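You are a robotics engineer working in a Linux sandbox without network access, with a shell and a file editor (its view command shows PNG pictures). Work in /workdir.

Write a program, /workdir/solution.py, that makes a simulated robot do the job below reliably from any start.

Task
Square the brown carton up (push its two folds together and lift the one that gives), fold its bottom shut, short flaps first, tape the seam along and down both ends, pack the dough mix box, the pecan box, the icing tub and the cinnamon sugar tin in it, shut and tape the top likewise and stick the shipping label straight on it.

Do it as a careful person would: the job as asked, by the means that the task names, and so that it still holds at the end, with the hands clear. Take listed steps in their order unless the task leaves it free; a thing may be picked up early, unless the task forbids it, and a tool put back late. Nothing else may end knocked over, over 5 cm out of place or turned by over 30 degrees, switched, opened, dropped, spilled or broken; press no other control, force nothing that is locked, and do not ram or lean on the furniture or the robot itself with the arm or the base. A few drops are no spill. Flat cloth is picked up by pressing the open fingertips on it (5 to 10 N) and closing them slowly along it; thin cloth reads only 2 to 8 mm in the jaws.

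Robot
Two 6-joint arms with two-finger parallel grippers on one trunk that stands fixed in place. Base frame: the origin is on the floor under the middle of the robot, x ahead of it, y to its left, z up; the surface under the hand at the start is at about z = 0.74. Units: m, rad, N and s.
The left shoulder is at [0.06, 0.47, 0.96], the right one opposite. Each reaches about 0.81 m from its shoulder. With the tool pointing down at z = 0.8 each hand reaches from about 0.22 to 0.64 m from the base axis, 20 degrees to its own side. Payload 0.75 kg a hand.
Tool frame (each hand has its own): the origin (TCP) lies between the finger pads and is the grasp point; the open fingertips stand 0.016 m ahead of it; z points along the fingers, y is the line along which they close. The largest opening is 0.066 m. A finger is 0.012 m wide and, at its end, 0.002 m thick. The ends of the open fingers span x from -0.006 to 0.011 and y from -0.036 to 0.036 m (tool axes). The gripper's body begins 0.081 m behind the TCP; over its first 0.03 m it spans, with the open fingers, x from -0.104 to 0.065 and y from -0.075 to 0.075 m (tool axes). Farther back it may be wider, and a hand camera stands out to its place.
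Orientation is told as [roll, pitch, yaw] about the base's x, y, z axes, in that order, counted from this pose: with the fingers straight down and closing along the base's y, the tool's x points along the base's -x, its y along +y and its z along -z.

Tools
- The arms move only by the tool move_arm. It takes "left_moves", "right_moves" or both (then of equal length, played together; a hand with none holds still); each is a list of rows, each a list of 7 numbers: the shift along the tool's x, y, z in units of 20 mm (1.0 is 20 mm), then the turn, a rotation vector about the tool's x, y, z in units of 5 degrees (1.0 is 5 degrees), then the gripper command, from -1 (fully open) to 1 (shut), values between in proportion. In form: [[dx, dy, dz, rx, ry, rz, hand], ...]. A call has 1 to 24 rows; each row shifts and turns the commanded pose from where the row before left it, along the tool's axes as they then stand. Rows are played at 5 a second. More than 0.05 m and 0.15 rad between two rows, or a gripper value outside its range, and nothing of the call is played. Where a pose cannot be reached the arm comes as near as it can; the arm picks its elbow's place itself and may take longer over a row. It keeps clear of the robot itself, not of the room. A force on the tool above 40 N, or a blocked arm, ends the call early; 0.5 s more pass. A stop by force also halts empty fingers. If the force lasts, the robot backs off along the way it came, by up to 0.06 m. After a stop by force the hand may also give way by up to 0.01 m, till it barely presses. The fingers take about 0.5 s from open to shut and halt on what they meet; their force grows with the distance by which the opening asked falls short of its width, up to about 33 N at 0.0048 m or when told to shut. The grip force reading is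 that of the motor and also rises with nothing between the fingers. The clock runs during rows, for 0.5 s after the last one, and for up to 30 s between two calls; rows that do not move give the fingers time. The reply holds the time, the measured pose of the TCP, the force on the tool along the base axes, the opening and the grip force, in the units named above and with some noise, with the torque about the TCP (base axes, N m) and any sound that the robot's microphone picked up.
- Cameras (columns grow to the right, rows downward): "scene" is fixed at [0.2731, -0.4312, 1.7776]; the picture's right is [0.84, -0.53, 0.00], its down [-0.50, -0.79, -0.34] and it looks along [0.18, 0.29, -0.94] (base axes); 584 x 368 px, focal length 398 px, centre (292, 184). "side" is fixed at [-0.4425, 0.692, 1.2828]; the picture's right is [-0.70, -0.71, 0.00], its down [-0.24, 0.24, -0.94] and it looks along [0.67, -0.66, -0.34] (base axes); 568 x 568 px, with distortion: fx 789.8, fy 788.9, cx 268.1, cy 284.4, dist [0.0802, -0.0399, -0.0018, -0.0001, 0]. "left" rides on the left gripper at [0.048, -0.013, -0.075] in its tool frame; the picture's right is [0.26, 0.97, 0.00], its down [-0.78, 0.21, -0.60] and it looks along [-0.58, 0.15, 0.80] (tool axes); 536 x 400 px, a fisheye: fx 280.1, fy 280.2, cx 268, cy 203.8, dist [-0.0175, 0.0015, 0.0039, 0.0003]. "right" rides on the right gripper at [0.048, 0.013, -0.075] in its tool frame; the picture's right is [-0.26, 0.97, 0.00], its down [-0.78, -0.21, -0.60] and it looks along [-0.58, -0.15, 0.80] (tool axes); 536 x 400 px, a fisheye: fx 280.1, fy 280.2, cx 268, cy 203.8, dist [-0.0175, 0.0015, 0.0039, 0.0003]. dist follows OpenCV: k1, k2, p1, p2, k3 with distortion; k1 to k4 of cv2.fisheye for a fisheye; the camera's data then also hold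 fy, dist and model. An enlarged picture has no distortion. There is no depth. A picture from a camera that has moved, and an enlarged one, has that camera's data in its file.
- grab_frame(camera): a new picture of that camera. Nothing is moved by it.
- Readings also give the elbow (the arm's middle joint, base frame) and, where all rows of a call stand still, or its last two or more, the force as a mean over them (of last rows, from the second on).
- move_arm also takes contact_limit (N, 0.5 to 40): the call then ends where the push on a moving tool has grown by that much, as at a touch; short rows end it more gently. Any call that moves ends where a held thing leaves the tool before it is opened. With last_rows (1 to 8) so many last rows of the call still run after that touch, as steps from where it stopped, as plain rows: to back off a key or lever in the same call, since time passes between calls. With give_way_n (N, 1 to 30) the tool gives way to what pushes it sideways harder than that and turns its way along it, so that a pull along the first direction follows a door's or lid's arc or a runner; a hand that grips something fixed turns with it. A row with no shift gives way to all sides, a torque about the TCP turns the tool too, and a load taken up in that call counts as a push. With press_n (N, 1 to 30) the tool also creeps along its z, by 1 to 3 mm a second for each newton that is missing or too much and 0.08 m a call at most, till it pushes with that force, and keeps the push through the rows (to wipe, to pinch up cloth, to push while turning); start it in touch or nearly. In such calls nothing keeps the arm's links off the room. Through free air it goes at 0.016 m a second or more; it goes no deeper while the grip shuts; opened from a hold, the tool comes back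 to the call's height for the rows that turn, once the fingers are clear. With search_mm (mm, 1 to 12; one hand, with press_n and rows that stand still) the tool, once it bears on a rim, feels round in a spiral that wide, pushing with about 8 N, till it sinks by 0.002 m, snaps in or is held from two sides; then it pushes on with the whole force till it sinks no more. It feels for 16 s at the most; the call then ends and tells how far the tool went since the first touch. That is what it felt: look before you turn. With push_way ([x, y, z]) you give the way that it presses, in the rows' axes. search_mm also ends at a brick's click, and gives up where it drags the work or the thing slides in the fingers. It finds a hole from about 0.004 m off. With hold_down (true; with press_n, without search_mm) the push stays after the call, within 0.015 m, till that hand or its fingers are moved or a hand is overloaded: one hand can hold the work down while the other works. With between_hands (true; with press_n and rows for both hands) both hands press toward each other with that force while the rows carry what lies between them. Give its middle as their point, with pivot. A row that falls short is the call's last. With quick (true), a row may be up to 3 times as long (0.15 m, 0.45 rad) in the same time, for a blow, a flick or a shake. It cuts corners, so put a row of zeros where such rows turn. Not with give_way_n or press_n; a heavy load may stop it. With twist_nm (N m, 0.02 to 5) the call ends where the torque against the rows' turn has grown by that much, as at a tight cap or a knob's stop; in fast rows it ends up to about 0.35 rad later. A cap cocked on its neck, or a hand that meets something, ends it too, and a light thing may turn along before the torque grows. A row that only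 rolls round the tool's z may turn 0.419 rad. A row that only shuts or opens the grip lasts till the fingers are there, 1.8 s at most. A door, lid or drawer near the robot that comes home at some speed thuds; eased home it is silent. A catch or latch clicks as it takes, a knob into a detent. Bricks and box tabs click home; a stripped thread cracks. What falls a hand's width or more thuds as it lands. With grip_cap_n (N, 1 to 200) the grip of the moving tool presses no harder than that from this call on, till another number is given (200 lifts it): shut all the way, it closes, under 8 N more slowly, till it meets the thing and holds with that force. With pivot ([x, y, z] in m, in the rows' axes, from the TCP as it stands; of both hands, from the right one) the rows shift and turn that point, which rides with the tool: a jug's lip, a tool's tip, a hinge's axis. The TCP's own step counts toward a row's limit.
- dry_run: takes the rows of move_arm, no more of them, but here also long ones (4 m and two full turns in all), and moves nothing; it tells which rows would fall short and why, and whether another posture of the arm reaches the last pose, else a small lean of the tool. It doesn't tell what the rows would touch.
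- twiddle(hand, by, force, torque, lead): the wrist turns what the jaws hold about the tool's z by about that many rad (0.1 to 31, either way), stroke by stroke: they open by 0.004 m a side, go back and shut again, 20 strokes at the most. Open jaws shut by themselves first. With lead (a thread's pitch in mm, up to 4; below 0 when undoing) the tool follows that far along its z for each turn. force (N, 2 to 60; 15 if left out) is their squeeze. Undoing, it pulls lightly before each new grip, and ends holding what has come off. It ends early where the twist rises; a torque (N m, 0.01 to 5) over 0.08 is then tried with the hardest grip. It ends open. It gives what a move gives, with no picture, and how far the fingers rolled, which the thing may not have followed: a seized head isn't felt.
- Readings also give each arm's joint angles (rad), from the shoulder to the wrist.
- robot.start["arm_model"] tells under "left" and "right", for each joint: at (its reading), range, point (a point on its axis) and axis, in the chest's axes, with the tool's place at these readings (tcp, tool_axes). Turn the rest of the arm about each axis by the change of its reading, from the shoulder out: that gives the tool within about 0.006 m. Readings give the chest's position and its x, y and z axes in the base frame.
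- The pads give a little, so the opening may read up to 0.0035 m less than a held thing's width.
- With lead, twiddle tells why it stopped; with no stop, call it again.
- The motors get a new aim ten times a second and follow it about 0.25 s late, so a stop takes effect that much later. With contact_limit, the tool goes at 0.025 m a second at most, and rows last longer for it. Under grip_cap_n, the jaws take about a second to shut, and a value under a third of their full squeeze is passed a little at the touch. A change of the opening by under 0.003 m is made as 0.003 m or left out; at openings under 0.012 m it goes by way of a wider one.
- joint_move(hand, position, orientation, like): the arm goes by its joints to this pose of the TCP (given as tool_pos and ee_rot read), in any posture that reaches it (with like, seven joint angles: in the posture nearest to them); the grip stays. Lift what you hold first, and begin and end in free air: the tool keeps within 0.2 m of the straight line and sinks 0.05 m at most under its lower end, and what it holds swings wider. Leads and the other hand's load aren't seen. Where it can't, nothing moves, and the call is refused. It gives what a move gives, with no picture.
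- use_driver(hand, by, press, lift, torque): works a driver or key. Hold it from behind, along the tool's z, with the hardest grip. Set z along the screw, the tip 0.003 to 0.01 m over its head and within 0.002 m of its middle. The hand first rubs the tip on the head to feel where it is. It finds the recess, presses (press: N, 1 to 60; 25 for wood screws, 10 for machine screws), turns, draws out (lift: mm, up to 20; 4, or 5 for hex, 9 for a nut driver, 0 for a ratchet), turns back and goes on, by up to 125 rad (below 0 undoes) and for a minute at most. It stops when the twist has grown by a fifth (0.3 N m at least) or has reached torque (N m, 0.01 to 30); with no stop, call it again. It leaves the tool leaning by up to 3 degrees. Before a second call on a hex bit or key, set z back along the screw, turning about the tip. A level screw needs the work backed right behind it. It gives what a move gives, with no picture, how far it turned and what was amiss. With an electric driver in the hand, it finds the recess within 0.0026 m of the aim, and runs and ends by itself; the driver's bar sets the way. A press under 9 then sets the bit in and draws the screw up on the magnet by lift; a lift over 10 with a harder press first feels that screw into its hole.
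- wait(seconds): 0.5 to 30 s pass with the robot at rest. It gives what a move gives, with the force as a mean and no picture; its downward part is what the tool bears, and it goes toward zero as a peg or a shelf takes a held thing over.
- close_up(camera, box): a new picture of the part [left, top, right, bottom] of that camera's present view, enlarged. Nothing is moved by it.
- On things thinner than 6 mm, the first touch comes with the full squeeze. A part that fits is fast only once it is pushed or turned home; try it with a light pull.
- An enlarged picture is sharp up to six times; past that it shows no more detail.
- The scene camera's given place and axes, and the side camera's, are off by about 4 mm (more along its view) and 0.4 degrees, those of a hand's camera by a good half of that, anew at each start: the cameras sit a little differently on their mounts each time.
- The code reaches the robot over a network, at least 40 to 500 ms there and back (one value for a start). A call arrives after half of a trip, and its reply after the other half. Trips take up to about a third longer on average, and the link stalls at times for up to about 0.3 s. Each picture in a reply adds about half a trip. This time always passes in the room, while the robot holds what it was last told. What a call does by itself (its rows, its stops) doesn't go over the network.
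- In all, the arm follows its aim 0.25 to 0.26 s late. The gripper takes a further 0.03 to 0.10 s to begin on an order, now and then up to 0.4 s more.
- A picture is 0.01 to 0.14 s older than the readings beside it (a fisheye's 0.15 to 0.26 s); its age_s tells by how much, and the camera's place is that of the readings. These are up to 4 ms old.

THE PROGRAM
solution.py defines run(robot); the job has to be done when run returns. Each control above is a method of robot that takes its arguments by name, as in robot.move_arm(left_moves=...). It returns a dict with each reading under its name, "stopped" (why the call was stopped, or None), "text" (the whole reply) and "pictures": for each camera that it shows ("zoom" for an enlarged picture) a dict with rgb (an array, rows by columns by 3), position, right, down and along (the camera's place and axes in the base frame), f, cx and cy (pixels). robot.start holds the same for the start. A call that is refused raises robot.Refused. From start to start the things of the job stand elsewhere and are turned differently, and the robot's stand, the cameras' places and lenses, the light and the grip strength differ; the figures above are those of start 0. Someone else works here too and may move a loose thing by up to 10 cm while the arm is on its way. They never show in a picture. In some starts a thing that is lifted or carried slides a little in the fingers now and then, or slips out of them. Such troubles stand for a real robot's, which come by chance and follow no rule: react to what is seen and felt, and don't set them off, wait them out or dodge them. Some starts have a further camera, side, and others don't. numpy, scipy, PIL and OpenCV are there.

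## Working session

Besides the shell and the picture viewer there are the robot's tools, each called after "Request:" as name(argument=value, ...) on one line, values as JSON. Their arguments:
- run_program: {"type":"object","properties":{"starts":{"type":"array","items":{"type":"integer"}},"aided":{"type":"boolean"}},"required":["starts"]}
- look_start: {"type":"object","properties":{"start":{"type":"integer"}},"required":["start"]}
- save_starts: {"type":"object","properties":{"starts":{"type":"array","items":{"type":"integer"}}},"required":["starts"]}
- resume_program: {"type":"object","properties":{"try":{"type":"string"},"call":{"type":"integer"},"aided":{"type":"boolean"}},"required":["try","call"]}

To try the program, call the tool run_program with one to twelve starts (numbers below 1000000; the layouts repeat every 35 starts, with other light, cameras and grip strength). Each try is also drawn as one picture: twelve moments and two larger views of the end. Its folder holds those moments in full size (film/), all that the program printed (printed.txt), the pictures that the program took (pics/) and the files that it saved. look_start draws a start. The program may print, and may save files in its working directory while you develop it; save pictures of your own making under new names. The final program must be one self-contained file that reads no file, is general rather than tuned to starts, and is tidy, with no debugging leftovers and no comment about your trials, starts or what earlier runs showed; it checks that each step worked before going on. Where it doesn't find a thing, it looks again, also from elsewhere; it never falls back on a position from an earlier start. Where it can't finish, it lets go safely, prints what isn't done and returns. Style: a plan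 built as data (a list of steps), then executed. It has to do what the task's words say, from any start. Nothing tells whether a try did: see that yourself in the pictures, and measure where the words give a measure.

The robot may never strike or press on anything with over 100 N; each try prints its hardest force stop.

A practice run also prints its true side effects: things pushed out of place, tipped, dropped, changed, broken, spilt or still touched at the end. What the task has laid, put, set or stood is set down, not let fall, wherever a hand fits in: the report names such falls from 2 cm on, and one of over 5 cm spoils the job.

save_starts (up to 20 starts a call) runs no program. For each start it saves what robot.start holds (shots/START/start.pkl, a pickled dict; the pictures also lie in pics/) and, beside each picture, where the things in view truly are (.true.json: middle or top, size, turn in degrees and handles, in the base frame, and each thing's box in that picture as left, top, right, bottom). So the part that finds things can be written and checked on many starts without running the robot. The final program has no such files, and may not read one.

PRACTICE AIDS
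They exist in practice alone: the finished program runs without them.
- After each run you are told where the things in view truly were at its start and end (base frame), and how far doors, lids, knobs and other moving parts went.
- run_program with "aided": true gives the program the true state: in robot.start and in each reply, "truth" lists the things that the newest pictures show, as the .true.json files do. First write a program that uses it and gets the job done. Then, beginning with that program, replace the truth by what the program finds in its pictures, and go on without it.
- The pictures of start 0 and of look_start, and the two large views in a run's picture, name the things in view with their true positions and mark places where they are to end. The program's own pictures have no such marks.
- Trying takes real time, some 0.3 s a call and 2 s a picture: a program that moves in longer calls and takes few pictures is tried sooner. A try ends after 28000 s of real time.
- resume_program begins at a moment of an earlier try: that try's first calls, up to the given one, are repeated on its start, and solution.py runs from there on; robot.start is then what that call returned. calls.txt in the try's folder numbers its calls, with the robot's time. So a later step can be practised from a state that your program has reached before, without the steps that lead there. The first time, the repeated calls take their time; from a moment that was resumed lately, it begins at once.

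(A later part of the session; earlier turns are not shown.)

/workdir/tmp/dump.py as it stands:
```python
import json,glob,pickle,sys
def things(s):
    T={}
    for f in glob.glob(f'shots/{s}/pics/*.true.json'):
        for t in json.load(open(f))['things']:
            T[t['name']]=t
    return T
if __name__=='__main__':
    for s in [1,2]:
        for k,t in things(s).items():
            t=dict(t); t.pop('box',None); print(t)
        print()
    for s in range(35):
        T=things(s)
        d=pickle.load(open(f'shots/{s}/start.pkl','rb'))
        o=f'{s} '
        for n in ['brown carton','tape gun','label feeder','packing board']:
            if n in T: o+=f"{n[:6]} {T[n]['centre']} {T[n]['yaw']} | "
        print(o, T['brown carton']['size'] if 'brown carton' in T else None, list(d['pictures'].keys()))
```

Request:
run_program(starts=[4], aided=true)

```text
start 4: the program ran to its end; ended at 8 s after 12 calls; force stops 0; side effects: none; picture: runs/003_start4/film.png
truly, at the start (base frame, m): brown carton middle [0.435, -0.012, 0.742], turned -91.0 degrees; dough mix box middle [0.462, 0.276, 0.779], turned -95.0 degrees; brown carton inside top [0.385, -0.012, 0.828], turned -91.0 degrees; pecan box middle [0.358, 0.195, 0.771], turned -95.0 degrees; icing tub middle [0.376, 0.313, 0.774], turned -98.0 degrees; cinnamon sugar tin middle [0.446, 0.162, 0.78], turned -98.0 degrees; shipping label middle [0.577, 0.268, 0.815], turned -74.0 degrees; brown carton back bottom flap middle [0.334, -0.181, 0.752], turned to 0.0 degrees (shut 90.0, open 0.0); brown carton front bottom flap middle [0.336, -0.011, 0.742], turned to 0.0 degrees (shut 90.0, open 0.0); brown carton left bottom flap middle [0.34, 0.024, 0.749], turned to 0.0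 degrees (shut 90.0, open 0.0); brown carton back wall middle [0.433, -0.182, 0.752], turned to 178.0 degrees (shut 90.0, open 0.0); brown carton right bottom flap middle [0.338, -0.216, 0.745], turned to -0.0 degrees (shut 90.0, open 0.0); brown carton left wall middle [0.435, 0.023, 0.749], turned to 2.0 degrees (shut 90.0, open 0.0); brown carton right wall middle [0.433, -0.218, 0.745], turned to 2.0 degrees (shut 90.0, open 0.0); brown carton back top flap middle [0.532, -0.183, 0.752], turned to 0.0 degrees (shut 90.0, open 0.0); brown carton front top flap middle [0.534, -0.014, 0.742], turned to 0.0 degrees (shut 90.0, open 0.0)
truly, at the end (base frame, m): brown carton middle [0.435, -0.012, 0.742], turned -91.0 degrees; dough mix box middle [0.462, 0.276, 0.779], turned -95.0 degrees; brown carton inside top [0.385, -0.012, 0.828], turned -91.0 degrees; pecan box middle [0.358, 0.195, 0.771], turned -95.0 degrees; icing tub middle [0.376, 0.313, 0.774], turned -98.0 degrees; cinnamon sugar tin middle [0.446, 0.162, 0.78], turned -98.0 degrees; shipping label middle [0.577, 0.268, 0.815], turned -74.0 degrees; brown carton right bottom flap middle [0.338, -0.216, 0.745], turned to -0.0 degrees (shut 90.0, open 0.0); brown carton back bottom flap middle [0.334, -0.181, 0.752], turned to 0.0 degrees (shut 90.0, open 0.0); brown carton right wall middle [0.433, -0.218, 0.745], turned to 2.0 degrees (shut 90.0, open 0.0); brown carton back wall middle [0.433, -0.182, 0.752], turned to 178.0 degrees (shut 90.0, open 0.0); red tape gun middle [0.487, -0.436, 0.769], turned -3.0 degrees; brown carton right top flap middle [0.528, -0.219, 0.745], turned to -0.0 degrees (shut 90.0, open 0.0); brown carton back top flap middle [0.532, -0.183, 0.752], turned to 0.0 degrees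 (shut 90.0, open 0.0); brown carton front bottom flap middle [0.336, -0.011, 0.742], turned to 0.0 degrees (shut 90.0, open 0.0)
truly, parts that move: brown carton back bottom flap turns from 90 (shut) to 0 (open) degrees: 0 at the start, 0 to 0 on the way, 0 at the end; brown carton front bottom flap turns from 90 (shut) to 0 (open) degrees: 0 at the start, 0 to 0 on the way, 0 at the end; brown carton left bottom flap turns from 90 (shut) to 0 (open) degrees: 0 at the start, 0 to 0 on the way, 0 at the end; brown carton back wall turns from 90 (shut) to 0 (open) degrees: 178 at the start, 178 to 178 on the way, 178 at the end; brown carton right bottom flap turns from 90 (shut) to 0 (open) degrees: -0 at the start, -0 to -0 on the way, -0 at the end; brown carton left wall turns from 90 (shut) to 0 (open) degrees: 2 at the start, 2 to 2 on the way, 2 at the end; brown carton right wall turns from 90 (shut) to 0 (open) degrees: 2 at the start, 2 to 2 on the way, 2 at the end; brown carton back top flap turns from 90 (shut) to 0 (open) degrees: 0 at the start, 0 to 0 on the way, 0 at the end
['brown carton', 'dough mix box', 'brown carton inside', 'pecan box', 'icing tub', 'cinnamon sugar tin', 'shipping label', 'brown carton back bottom flap', 'brown carton front bottom flap', 'brown carton left bottom flap', 'brown carton back wall', 'brown carton right bottom flap', 'brown carton left wall', 'brown carton right wall', 'brown carton back top flap', 'brown carton front top flap']
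t: 2.3
left_tool_pos: [0.3226, 0.6112, 1.0796]
left_ee_rot: [-0.009, 0.018, 0.002]
left_ft_force: [-5.1, -2.6, -7.0]
left_ft_torque: [0.22, -0.14, 0.01]
left_gripper_width: 0.066
left_finger_force: 0.0
left_joint angles: [-0.492, -0.188, 0.0, 1.716, -0.002, 1.635, -0.492]
left_elbow: [0.062, 0.4709, 1.2659]
right_tool_pos: [0.2641, -0.3268, 1.0279]
right_ee_rot: [-0.002, 0.005, 0.006]
right_ft_force: [6.0, 5.6, 2.5]
right_ft_torque: [0.03, -0.28, 0.02]
right_gripper_width: 0.066
right_finger_force: 0.1
right_joint angles: [0.611, -0.353, 0.0, 2.039, 0.002, 1.461, 0.604]
right_elbow: [0.021, -0.497, 1.262]
left joints allow a turn about the tool's z of: [2.443, -3.491]
right joints allow a turn about the tool's z of: [2.443, -3.665]
chest position: [-0.0, -0.0002, 0.96]
chest axes: [[1.0, 0.0, 0.0], [0.0, 1.0, 0.0], [0.0, 0.0, 1.0]]
dict_keys(['stopped', 'text', 't', 'left_tool_pos', 'left_ee_rot', 'left_ft_force', 'left_ft_torque', 'left_gripper_width', 'left_finger_force', 'left_joint angles', 'left_elbow', 'right_tool_pos', 'right_ee_rot', 'right_ft_force', 'right_ft_torque', 'right_gripper_width', 'right_finger_force', 'right_joint angles', 'right_elbow', "left joints allow a turn about the tool's z of", "right joints allow a turn about the tool's z of", 'chest position', 'chest axes', 'truth', 'pictures'])
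dict_keys([])
taken
dict_keys(['stopped', 'text', 'taken', 'truth', 'pictures'])
2.30 times; it has an f, cx and cy of its own (368, 584, 3)
5.26 times; it has an f, cx and cy of its own (368, 584, 3)
5.26 times; it has an f, cx and cy of its own (368, 584, 3)
5.26 times; it has an f, cx and cy of its own (368, 584, 3)
5.26 times; it has an f, cx and cy of its own (368, 584, 3)
2.45 times; it has an f, cx and cy of its own (368, 584, 3)
4.09 times; it has an f, cx and cy of its own (368, 584, 3)
2.30 times; it has an f, cx and cy of its own (368, 584, 3)
```

```bash
cd /workdir; ls -R runs/003_start4; cat runs/003_start4/calls.txt
```

```text
runs/003_start4:
calls.txt
film
film.png
pics
printed.txt
solution.py

runs/003_start4/film:
00_0s.png
01_0s.png
02_0s.png
03_3s.png
04_3s.png
05_3s.png
06_3s.png
07_3s.png
08_3s.png
09_8s.png
10_8s.png
11_8s.png

runs/003_start4/pics:
000_left.json
000_left.png
000_right.json
000_right.png
000_scene.json
000_scene.png
000_side.json
000_side.png
002_scene.json
002_scene.png
003_zoom.json
003_zoom.png
004_zoom.json
004_zoom.png
005_zoom.json
005_zoom.png
006_zoom.json
006_zoom.png
007_zoom.json
007_zoom.png
008_zoom.json
008_zoom.png
009_zoom.json
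009_zoom.png
010_zoom.json
010_zoom.png
011_side.json
011_side.png
012_zoom.json
012_zoom.png
1 2.3 s move_arm
2 2.6 s grab_frame
3 3.1 s close_up
4 3.6 s close_up
5 4.1 s close_up
6 4.6 s close_up
7 5.1 s close_up
8 5.5 s close_up
9 6.0 s close_up
10 6.5 s close_up
11 7.0 s grab_frame
12 7.5 s close_up
```

View /workdir/runs/003_start4/film.png

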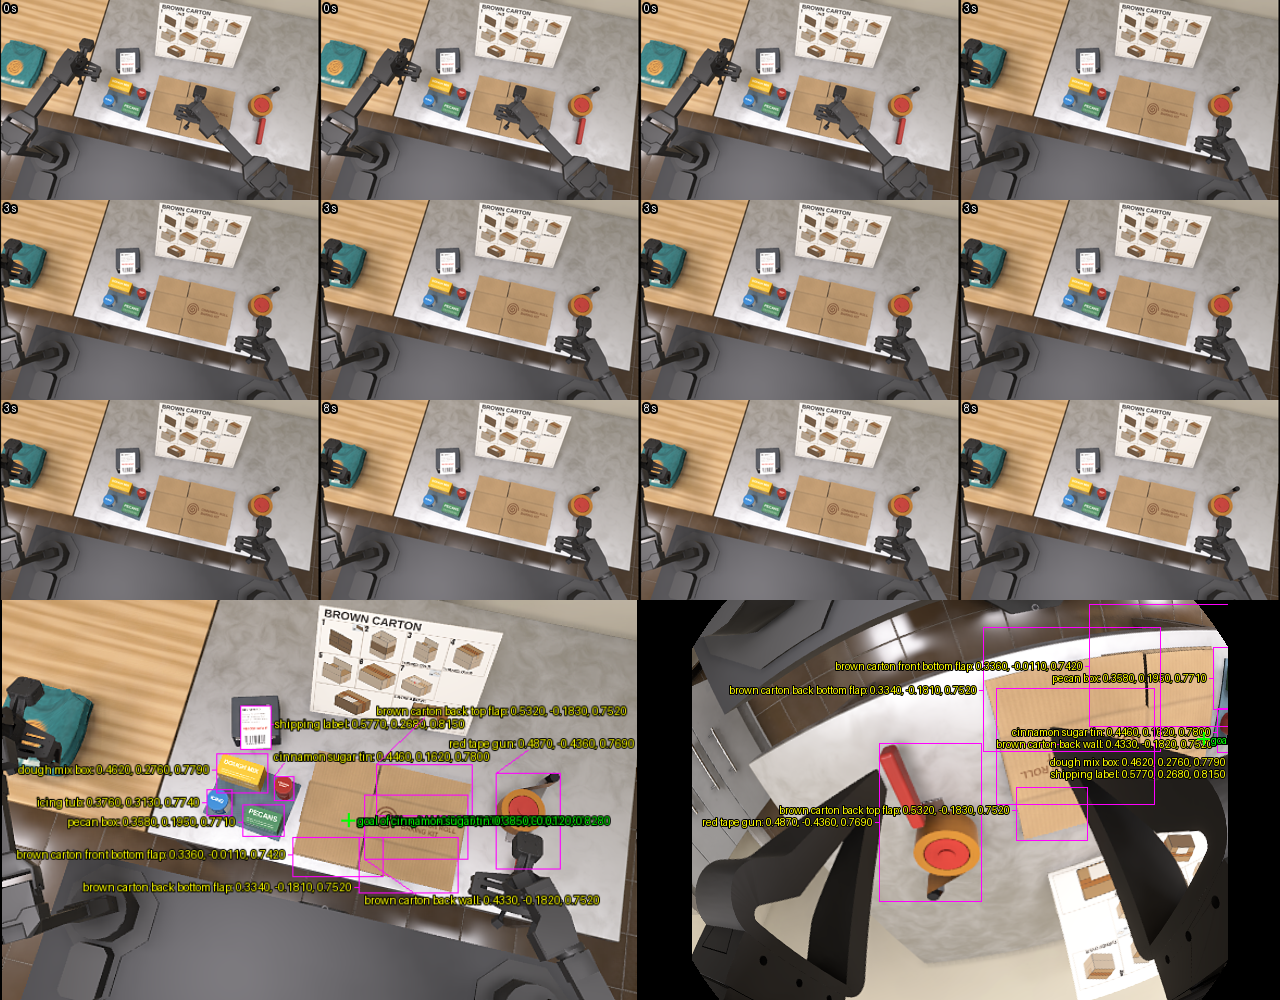

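```bash
cd /workdir; cat > tmp/mont.py <<'E'
import sys
from PIL import Image, ImageDraw
def mont(files,out,cols=3,scale=1.0,label=True):
    ims=[Image.open(f).convert('RGB') for f in files]
    W=int(max(i.size[0] for i in ims)*scale);H=int(max(i.size[1] for i in ims)*scale)
    rows=(len(ims)+cols-1)//cols
    im=Image.new('RGB',(W*cols,H*rows))
    for k,i in enumerate(ims):
        j=i.resize((int(i.size[0]*scale),int(i.size[1]*scale)),Image.LANCZOS)
        if label: ImageDraw.Draw(j).text((3,3),files[k].split('/')[-1],fill=(255,255,0))
        im.paste(j,((k%cols)*W,(k//cols)*H))
    im.save(out)
if __name__=='__main__':
    mont(sys.argv[4:],sys.argv[1],int(sys.argv[2]),float(sys.argv[3]))
E
python3 tmp/mont.py tmp/a.png 3 1 runs/003_start4/pics/*zoom.png
```

```text
(no output)
```

View /workdir/tmp/a.png

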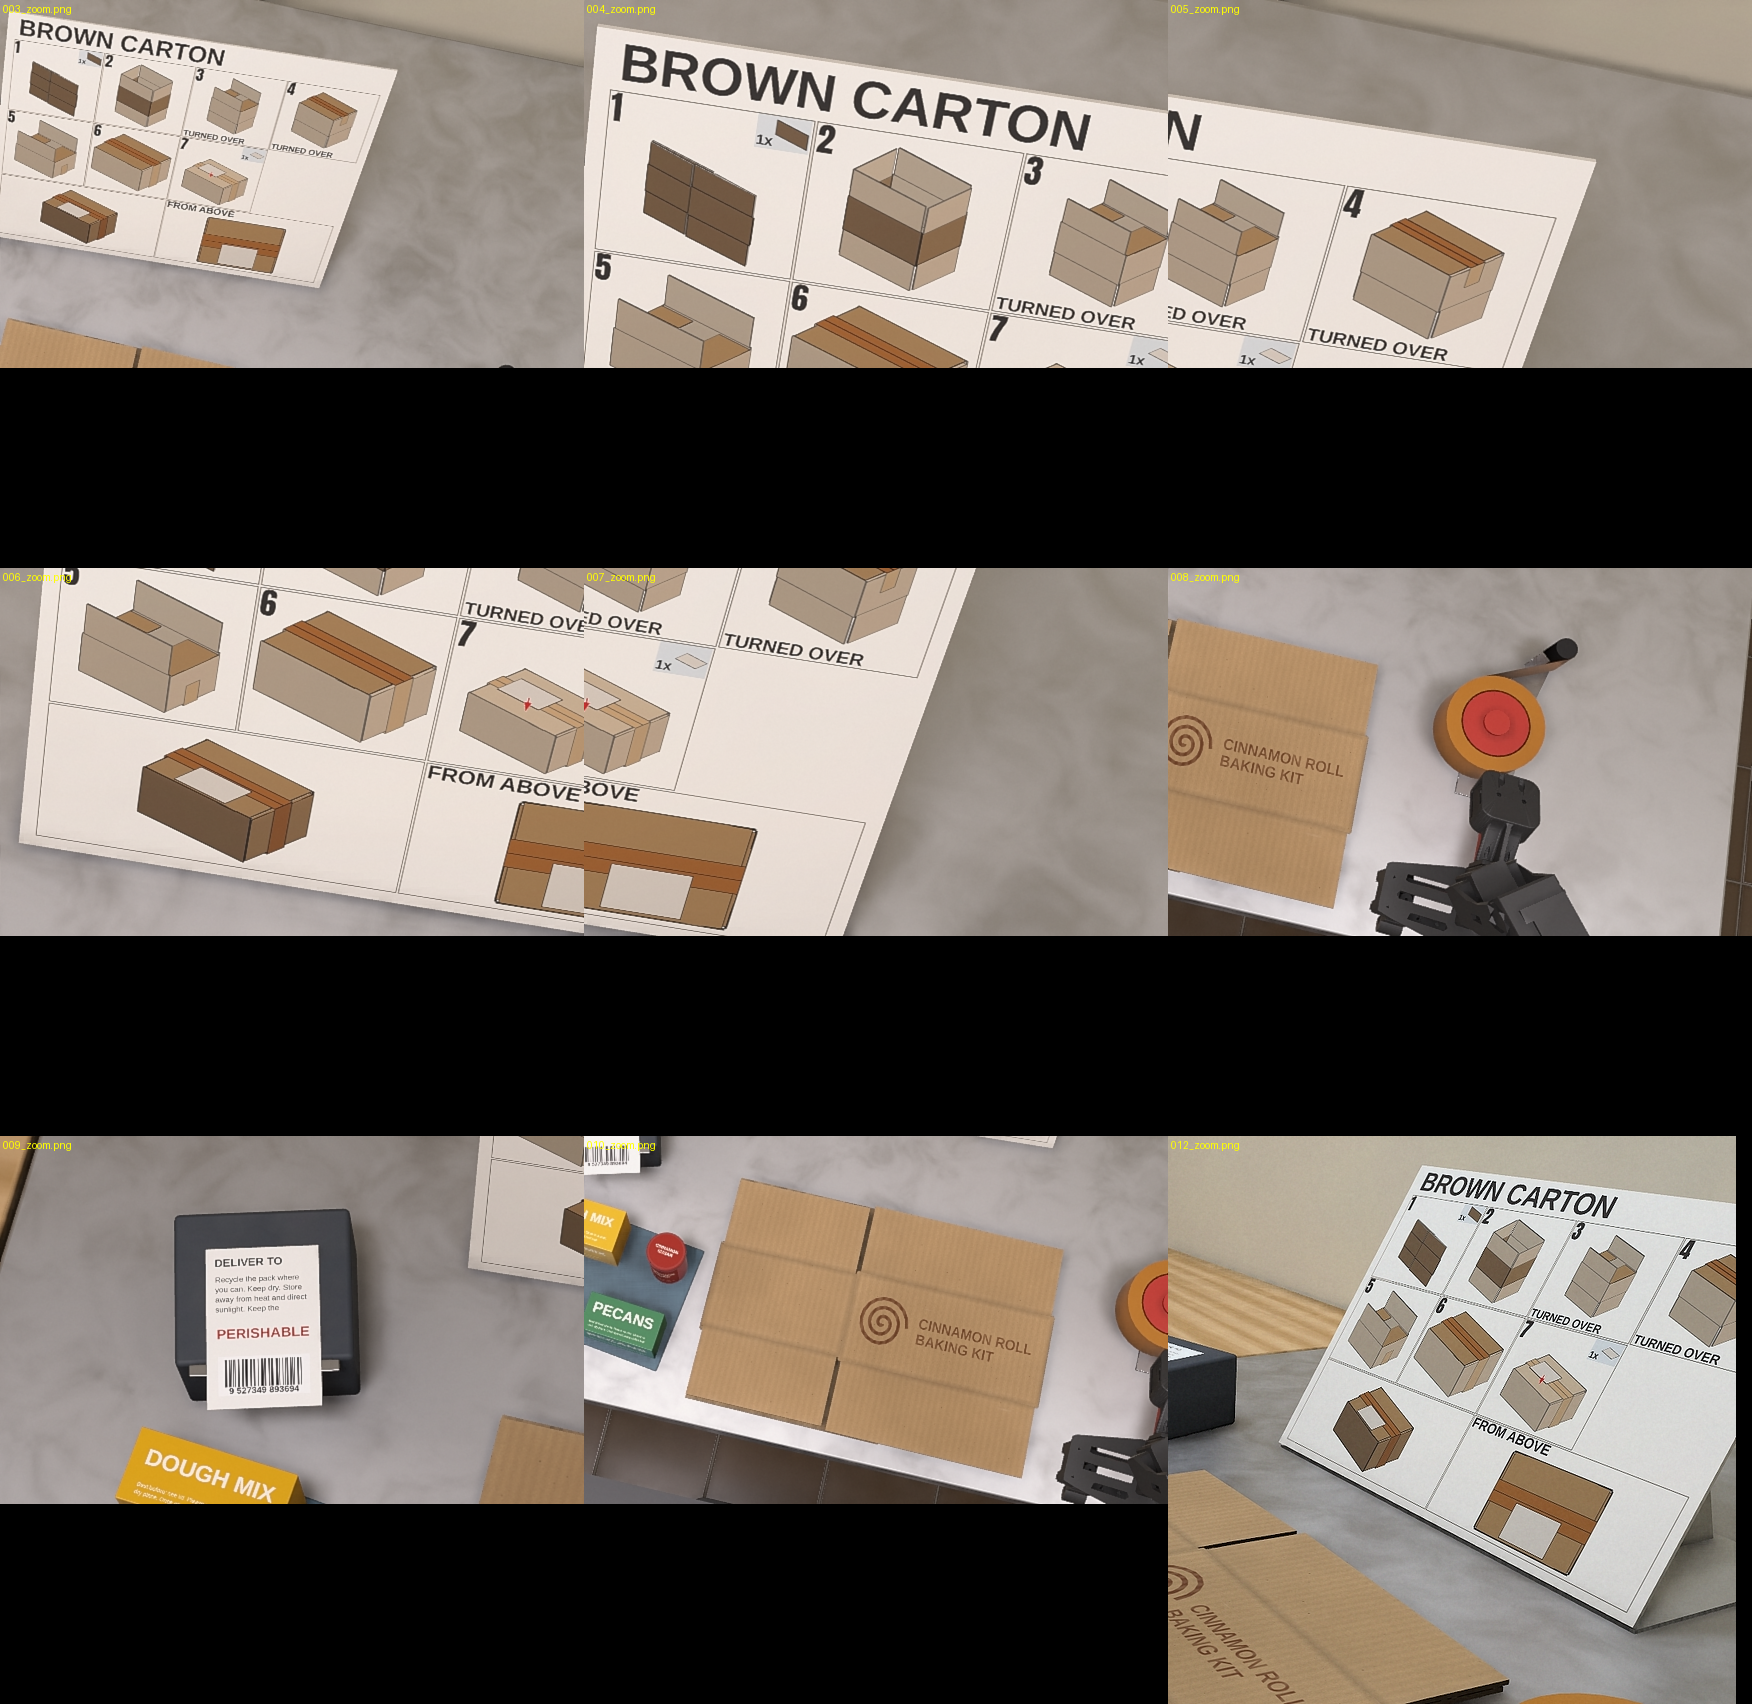

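```bash
cd /workdir; python3 - <<'E'
import sys; sys.path.insert(0,'tmp')
from dump import things
import pickle,numpy as np
for s in range(35):
    T=things(s); d=pickle.load(open(f'shots/{s}/start.pkl','rb'))
    g=T.get('red tape gun'); 
    sc=d['pictures']['scene']; si=d['pictures']['side']
    print(s,g and (g['centre'],g['yaw']), 'cam',np.round(sc['position'],2),round(sc['f']),'side',np.round(si['position'],2), 'sh',d['arm_model']['left']['point'][1],d['chest position'])
    if g and s<3: print(g)
names=set()
for s in range(35): names|=set(things(s))
print(names)
E
python3 tmp/mont.py tmp/a.png 4 0.75 shots/{1,2,3,4,5,6,7,8,9,10,11,12}/pics/000_side.png
```

```text
0 None cam [ 0.27 -0.43  1.78] 398 side [-0.44  0.69  1.28] sh [0.06, 0.47, 0.0] [-0.0001, -0.0001, 0.9602]
1 None cam [ 0.08 -0.13  1.81] 488 side [ 0.01 -0.97  1.09] sh [0.06, 0.47, 0.0] [0.0001, 0.0, 0.96]
2 None cam [ 0.06 -0.25  2.1 ] 506 side [-0.15  0.45  1.24] sh [0.06, 0.47, 0.0] [-0.0001, -0.0, 0.96]
3 None cam [ 0.27 -0.05  1.81] 463 side [ 0.   -1.18  1.19] sh [0.06, 0.47, 0.0] [0.0, 0.0, 0.96]
4 None cam [ 0.11 -0.01  2.11] 506 side [ 0.13 -0.77  1.11] sh [0.06, 0.47, 0.0] [-0.0, -0.0002, 0.96]
5 None cam [ 0.21 -0.34  1.83] 464 side [0.38 1.21 1.3 ] sh [0.06, 0.47, 0.0] [0.0001, 0.0001, 0.96]
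6 None cam [0.16 0.07 1.79] 418 side [-0.04 -1.07  1.39] sh [0.06, 0.47, 0.0] [0.0001, -0.0, 0.96]
7 None cam [ 0.31 -0.39  1.78] 420 side [0.03 0.67 1.16] sh [0.06, 0.47, 0.0] [-0.0, -0.0001, 0.9601]
8 None cam [ 0.3  -0.33  1.84] 472 side [0.19 0.79 1.07] sh [0.06, 0.47, 0.0] [-0.0001, 0.0001, 0.9601]
9 None cam [ 0.37 -0.35  1.8 ] 363 side [ 0.15 -0.83  1.29] sh [0.06, 0.47, 0.0] [0.0001, -0.0, 0.96]
10 None cam [ 0.31 -0.39  1.78] 413 side [ 0.39 -1.36  1.14] sh [0.06, 0.47, 0.0] [-0.0001, -0.0, 0.9599]
11 None cam [ 0.23 -0.03  1.78] 339 side [ 0.12 -0.91  1.15] sh [0.06, 0.47, 0.0] [0.0002, 0.0, 0.9601]
12 None cam [-0.05 -0.07  2.15] 506 side [0.18 1.07 1.39] sh [0.06, 0.47, 0.0] [0.0001, -0.0001, 0.9601]
13 None cam [ 0.23 -0.39  1.75] 402 side [-0.   -0.83  1.18] sh [0.06, 0.47, 0.0] [-0.0001, -0.0, 0.96]
14 None cam [ 0.57 -0.09  2.24] 506 side [-0.02 -0.95  1.26] sh [0.06, 0.47, 0.0] [0.0001, -0.0001, 0.96]
15 None cam [-0.02 -0.08  2.1 ] 506 side [ 0.15 -0.98  1.14] sh [0.06, 0.47, 0.0] [0.0001, -0.0001, 0.9602]
16 None cam [ 0.24 -0.16  1.86] 440 side [-0.03 -1.58  1.38] sh [0.06, 0.47, 0.0] [-0.0, -0.0001, 0.96]
17 None cam [0.25 0.16 1.78] 318 side [ 0.23 -0.86  1.1 ] sh [0.06, 0.47, 0.0] [-0.0001, -0.0001, 0.96]
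18 None cam [ 0.08 -0.36  1.79] 469 side [-0.02 -1.02  1.07] sh [0.06, 0.47, 0.0] [0.0, -0.0, 0.9601]
19 None cam [ 0.45 -0.39  1.74] 353 side [-0.01 -1.09  1.41] sh [0.06, 0.47, 0.0] [-0.0002, -0.0001, 0.9601]
20 None cam [0.3  0.01 1.78] 327 side [ 0.05 -0.83  1.25] sh [0.06, 0.47, 0.0] [0.0, 0.0001, 0.96]
21 None cam [0.24 0.   1.84] 437 side [0.27 0.86 1.26] sh [0.06, 0.47, 0.0] [0.0, -0.0002, 0.9602]
22 None cam [ 0.1  -0.16  1.77] 440 side [ 0.1  -0.94  1.09] sh [0.06, 0.47, 0.0] [0.0002, 0.0001, 0.9601]
23 None cam [ 0.66 -0.19  1.8 ] 305 side [ 0.29 -0.96  1.07] sh [0.06, 0.47, 0.0] [0.0001, 0.0001, 0.96]
24 None cam [0.2  0.23 1.82] 302 side [0.1  0.91 1.18] sh [0.06, 0.47, 0.0] [-0.0, -0.0, 0.9601]
25 None cam [ 0.51 -0.23  1.8 ] 305 side [ 0.13 -0.91  1.24] sh [0.06, 0.47, 0.0] [-0.0001, -0.0001, 0.96]
26 None cam [ 0.42 -0.23  2.17] 494 side [ 0.29 -0.92  1.19] sh [0.06, 0.47, 0.0] [-0.0003, -0.0002, 0.96]
27 None cam [ 0.33 -0.17  1.79] 425 side [-0.06  1.07  1.32] sh [0.06, 0.47, 0.0] [0.0001, -0.0, 0.96]
28 None cam [ 0.72 -0.16  1.86] 397 side [0.3  0.87 1.09] sh [0.06, 0.47, 0.0] [0.0, -0.0001, 0.96]
29 None cam [ 0.27 -0.14  1.81] 506 side [-0.13  0.52  1.23] sh [0.06, 0.47, 0.0] [-0.0002, -0.0001, 0.9599]
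30 None cam [0.21 0.14 2.  ] 389 side [ 0.28 -0.95  1.28] sh [0.06, 0.47, 0.0] [0.0002, 0.0, 0.96]
31 None cam [ 0.33 -0.31  1.79] 383 side [ 0.18 -0.92  1.21] sh [0.06, 0.47, 0.0] [0.0001, -0.0003, 0.96]
32 None cam [0.27 0.04 1.81] 314 side [0.07 0.66 1.26] sh [0.06, 0.47, 0.0] [-0.0, -0.0001, 0.96]
33 None cam [ 0.22 -0.2   1.8 ] 499 side [ 0.07 -1.24  1.25] sh [0.06, 0.47, 0.0] [-0.0001, -0.0001, 0.96]
34 None cam [ 0.13 -0.48  2.11] 506 side [-0.   -1.31  1.26] sh [0.06, 0.47, 0.0] [-0.0, -0.0002, 0.9601]
{'packing board', 'brown carton left bottom flap', 'brown carton left top flap', 'shipping label', 'brown carton back bottom flap', 'brown carton right wall', 'cinnamon sugar tin', 'brown carton front top flap', 'brown carton', 'brown carton right top flap', 'pecan box', 'brown carton back wall', 'dough mix box', 'label feeder', 'icing tub', 'brown carton left wall', 'brown carton right bottom flap', 'brown carton inside', 'brown carton front bottom flap', 'brown carton back top flap'}
```

View /workdir/tmp/a.png

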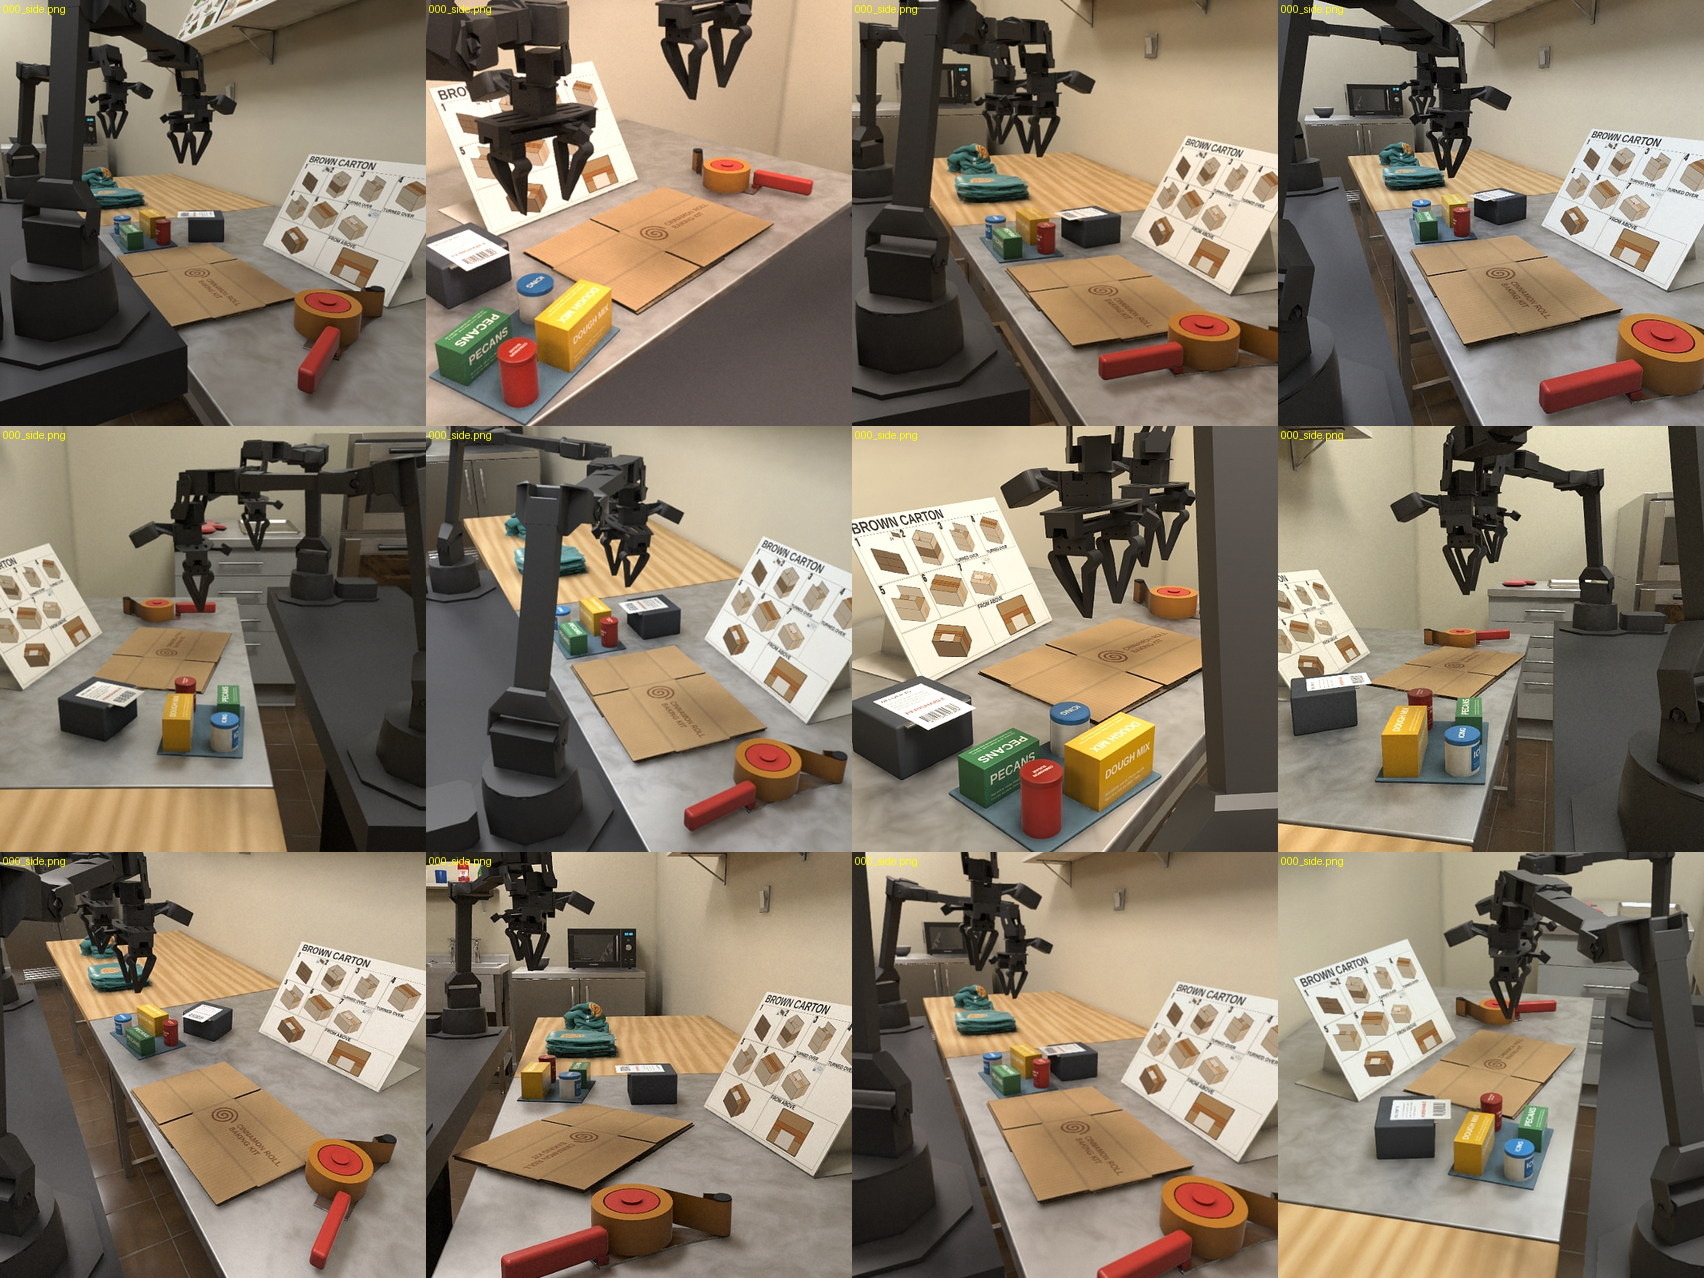

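```bash
cd /workdir; python3 - <<'E'
import sys; sys.path.insert(0,'tmp')
from dump import things
for s in [10,19,23,30,33]:
    T=things(s)
    for k,t in T.items():
        if 'wall' in k or 'inside' in k: print(s,t)
E
python3 - <<'E'
from PIL import Image, ImageDraw
import pickle,numpy as np,cv2
tiles=[]
for s in range(35):
    d=pickle.load(open(f'/workdir/shots/{s}/start.pkl','rb'));p=d['pictures']['scene']
    ys=np.arange(0.5,-0.85,-0.004);xs=np.arange(0.95,0.1,-0.004)
    X,Y=np.meshgrid(xs,ys,indexing='ij');P=np.stack([X,Y,np.full_like(X,0.745)],-1)-p['position']
    z=P@np.array(p['along']);u=p['cx']+p['f']*(P@np.array(p['right']))/z;v=p['cy']+p['f']*(P@np.array(p['down']))/z
    t=cv2.remap(np.array(p['rgb']),u.astype(np.float32),v.astype(np.float32),cv2.INTER_LINEAR)
    cv2.putText(t,str(s),(3,15),0,0.6,(255,255,0),2)
    tiles.append(t)
im=np.vstack([np.hstack(tiles[i*5:i*5+5]) for i in range(7)])
Image.fromarray(im).save('/workdir/tmp/a.png')
E
```

```text
10 {'name': 'brown carton inside', 'top': [0.414, -0.166, 0.828], 'size': [0.228, 0.158], 'yaw': -126.0}
10 {'name': 'brown carton back wall', 'centre': [0.354, -0.332, 0.752], 'moves': 'turns', 'axis': [-0.81, 0.59, 0.0], 'pivot': [0.284, -0.429, 0.75], 'now': 178.0, 'shut_open': [90.0, 0.0], 'box': [-23, -25, 119, 152]}
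10 {'name': 'brown carton left wall', 'centre': [0.475, -0.167, 0.749], 'moves': 'turns', 'axis': [-0.81, 0.59, 0.0], 'pivot': [0.425, -0.235, 0.75], 'now': 2.0, 'shut_open': [90.0, 0.0], 'box': [61, 88, 122, 137]}
10 {'name': 'brown carton right wall', 'centre': [0.334, -0.361, 0.745], 'moves': 'turns', 'axis': [-0.81, 0.59, 0.0], 'pivot': [0.384, -0.292, 0.743], 'now': 2.0, 'shut_open': [90.0, 0.0]}
19 {'name': 'brown carton inside', 'top': [0.432, -0.152, 0.828], 'size': [0.228, 0.158], 'yaw': -96.0}
19 {'name': 'brown carton left wall', 'centre': [0.485, -0.123, 0.749], 'moves': 'turns', 'axis': [-0.99, 0.11, 0.0], 'pivot': [0.476, -0.207, 0.75], 'now': 2.0, 'shut_open': [90.0, 0.0], 'box': [63, 116, 129, 154]}
19 {'name': 'brown carton back wall', 'centre': [0.463, -0.327, 0.752], 'moves': 'turns', 'axis': [-0.99, 0.11, 0.0], 'pivot': [0.45, -0.446, 0.75], 'now': 178.0, 'shut_open': [90.0, 0.0], 'box': [-24, 75, 79, 172]}
23 {'name': 'brown carton inside', 'top': [0.401, -0.132, 0.828], 'size': [0.228, 0.158], 'yaw': -114.0}
23 {'name': 'brown carton left wall', 'centre': [0.461, -0.121, 0.749], 'moves': 'turns', 'axis': [-0.91, 0.41, 0.0], 'pivot': [0.426, -0.198, 0.75], 'now': 2.0, 'shut_open': [90.0, 0.0], 'box': [35, 50, 139, 144]}
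23 {'name': 'brown carton back wall', 'centre': [0.376, -0.308, 0.752], 'moves': 'turns', 'axis': [-0.91, 0.41, 0.0], 'pivot': [0.327, -0.417, 0.75], 'now': 178.0, 'shut_open': [90.0, 0.0], 'box': [-43, -26, 88, 144]}
23 {'name': 'brown carton right wall', 'centre': [0.362, -0.34, 0.745], 'moves': 'turns', 'axis': [-0.91, 0.41, 0.0], 'pivot': [0.397, -0.262, 0.743], 'now': 2.0, 'shut_open': [90.0, 0.0]}
30 {'name': 'brown carton inside', 'top': [0.46, -0.214, 0.828], 'size': [0.228, 0.158], 'yaw': -72.0}
30 {'name': 'brown carton left wall', 'centre': [0.496, -0.165, 0.749], 'moves': 'turns', 'axis': [-0.95, -0.31, 0.0], 'pivot': [0.522, -0.245, 0.75], 'now': 2.0, 'shut_open': [90.0, 0.0]}
30 {'name': 'brown carton back wall', 'centre': [0.56, -0.359, 0.752], 'moves': 'turns', 'axis': [-0.95, -0.31, 0.0], 'pivot': [0.598, -0.473, 0.75], 'now': 178.0, 'shut_open': [90.0, 0.0]}
30 {'name': 'brown carton right wall', 'centre': [0.571, -0.393, 0.745], 'moves': 'turns', 'axis': [-0.95, -0.31, 0.0], 'pivot': [0.544, -0.312, 0.743], 'now': 2.0, 'shut_open': [90.0, 0.0]}
33 {'name': 'brown carton inside', 'top': [0.41, -0.135, 0.828], 'size': [0.228, 0.158], 'yaw': -90.0}
33 {'name': 'brown carton left wall', 'centre': [0.46, -0.1, 0.749], 'moves': 'turns', 'axis': [-1.0, 0.0, 0.0], 'pivot': [0.46, -0.185, 0.75], 'now': 2.0, 'shut_open': [90.0, 0.0], 'box': [84, 83, 185, 141]}
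33 {'name': 'brown carton back wall', 'centre': [0.46, -0.305, 0.752], 'moves': 'turns', 'axis': [-1.0, 0.0, 0.0], 'pivot': [0.46, -0.425, 0.75], 'now': 178.0, 'shut_open': [90.0, 0.0], 'box': [-10, 49, 106, 158]}
```

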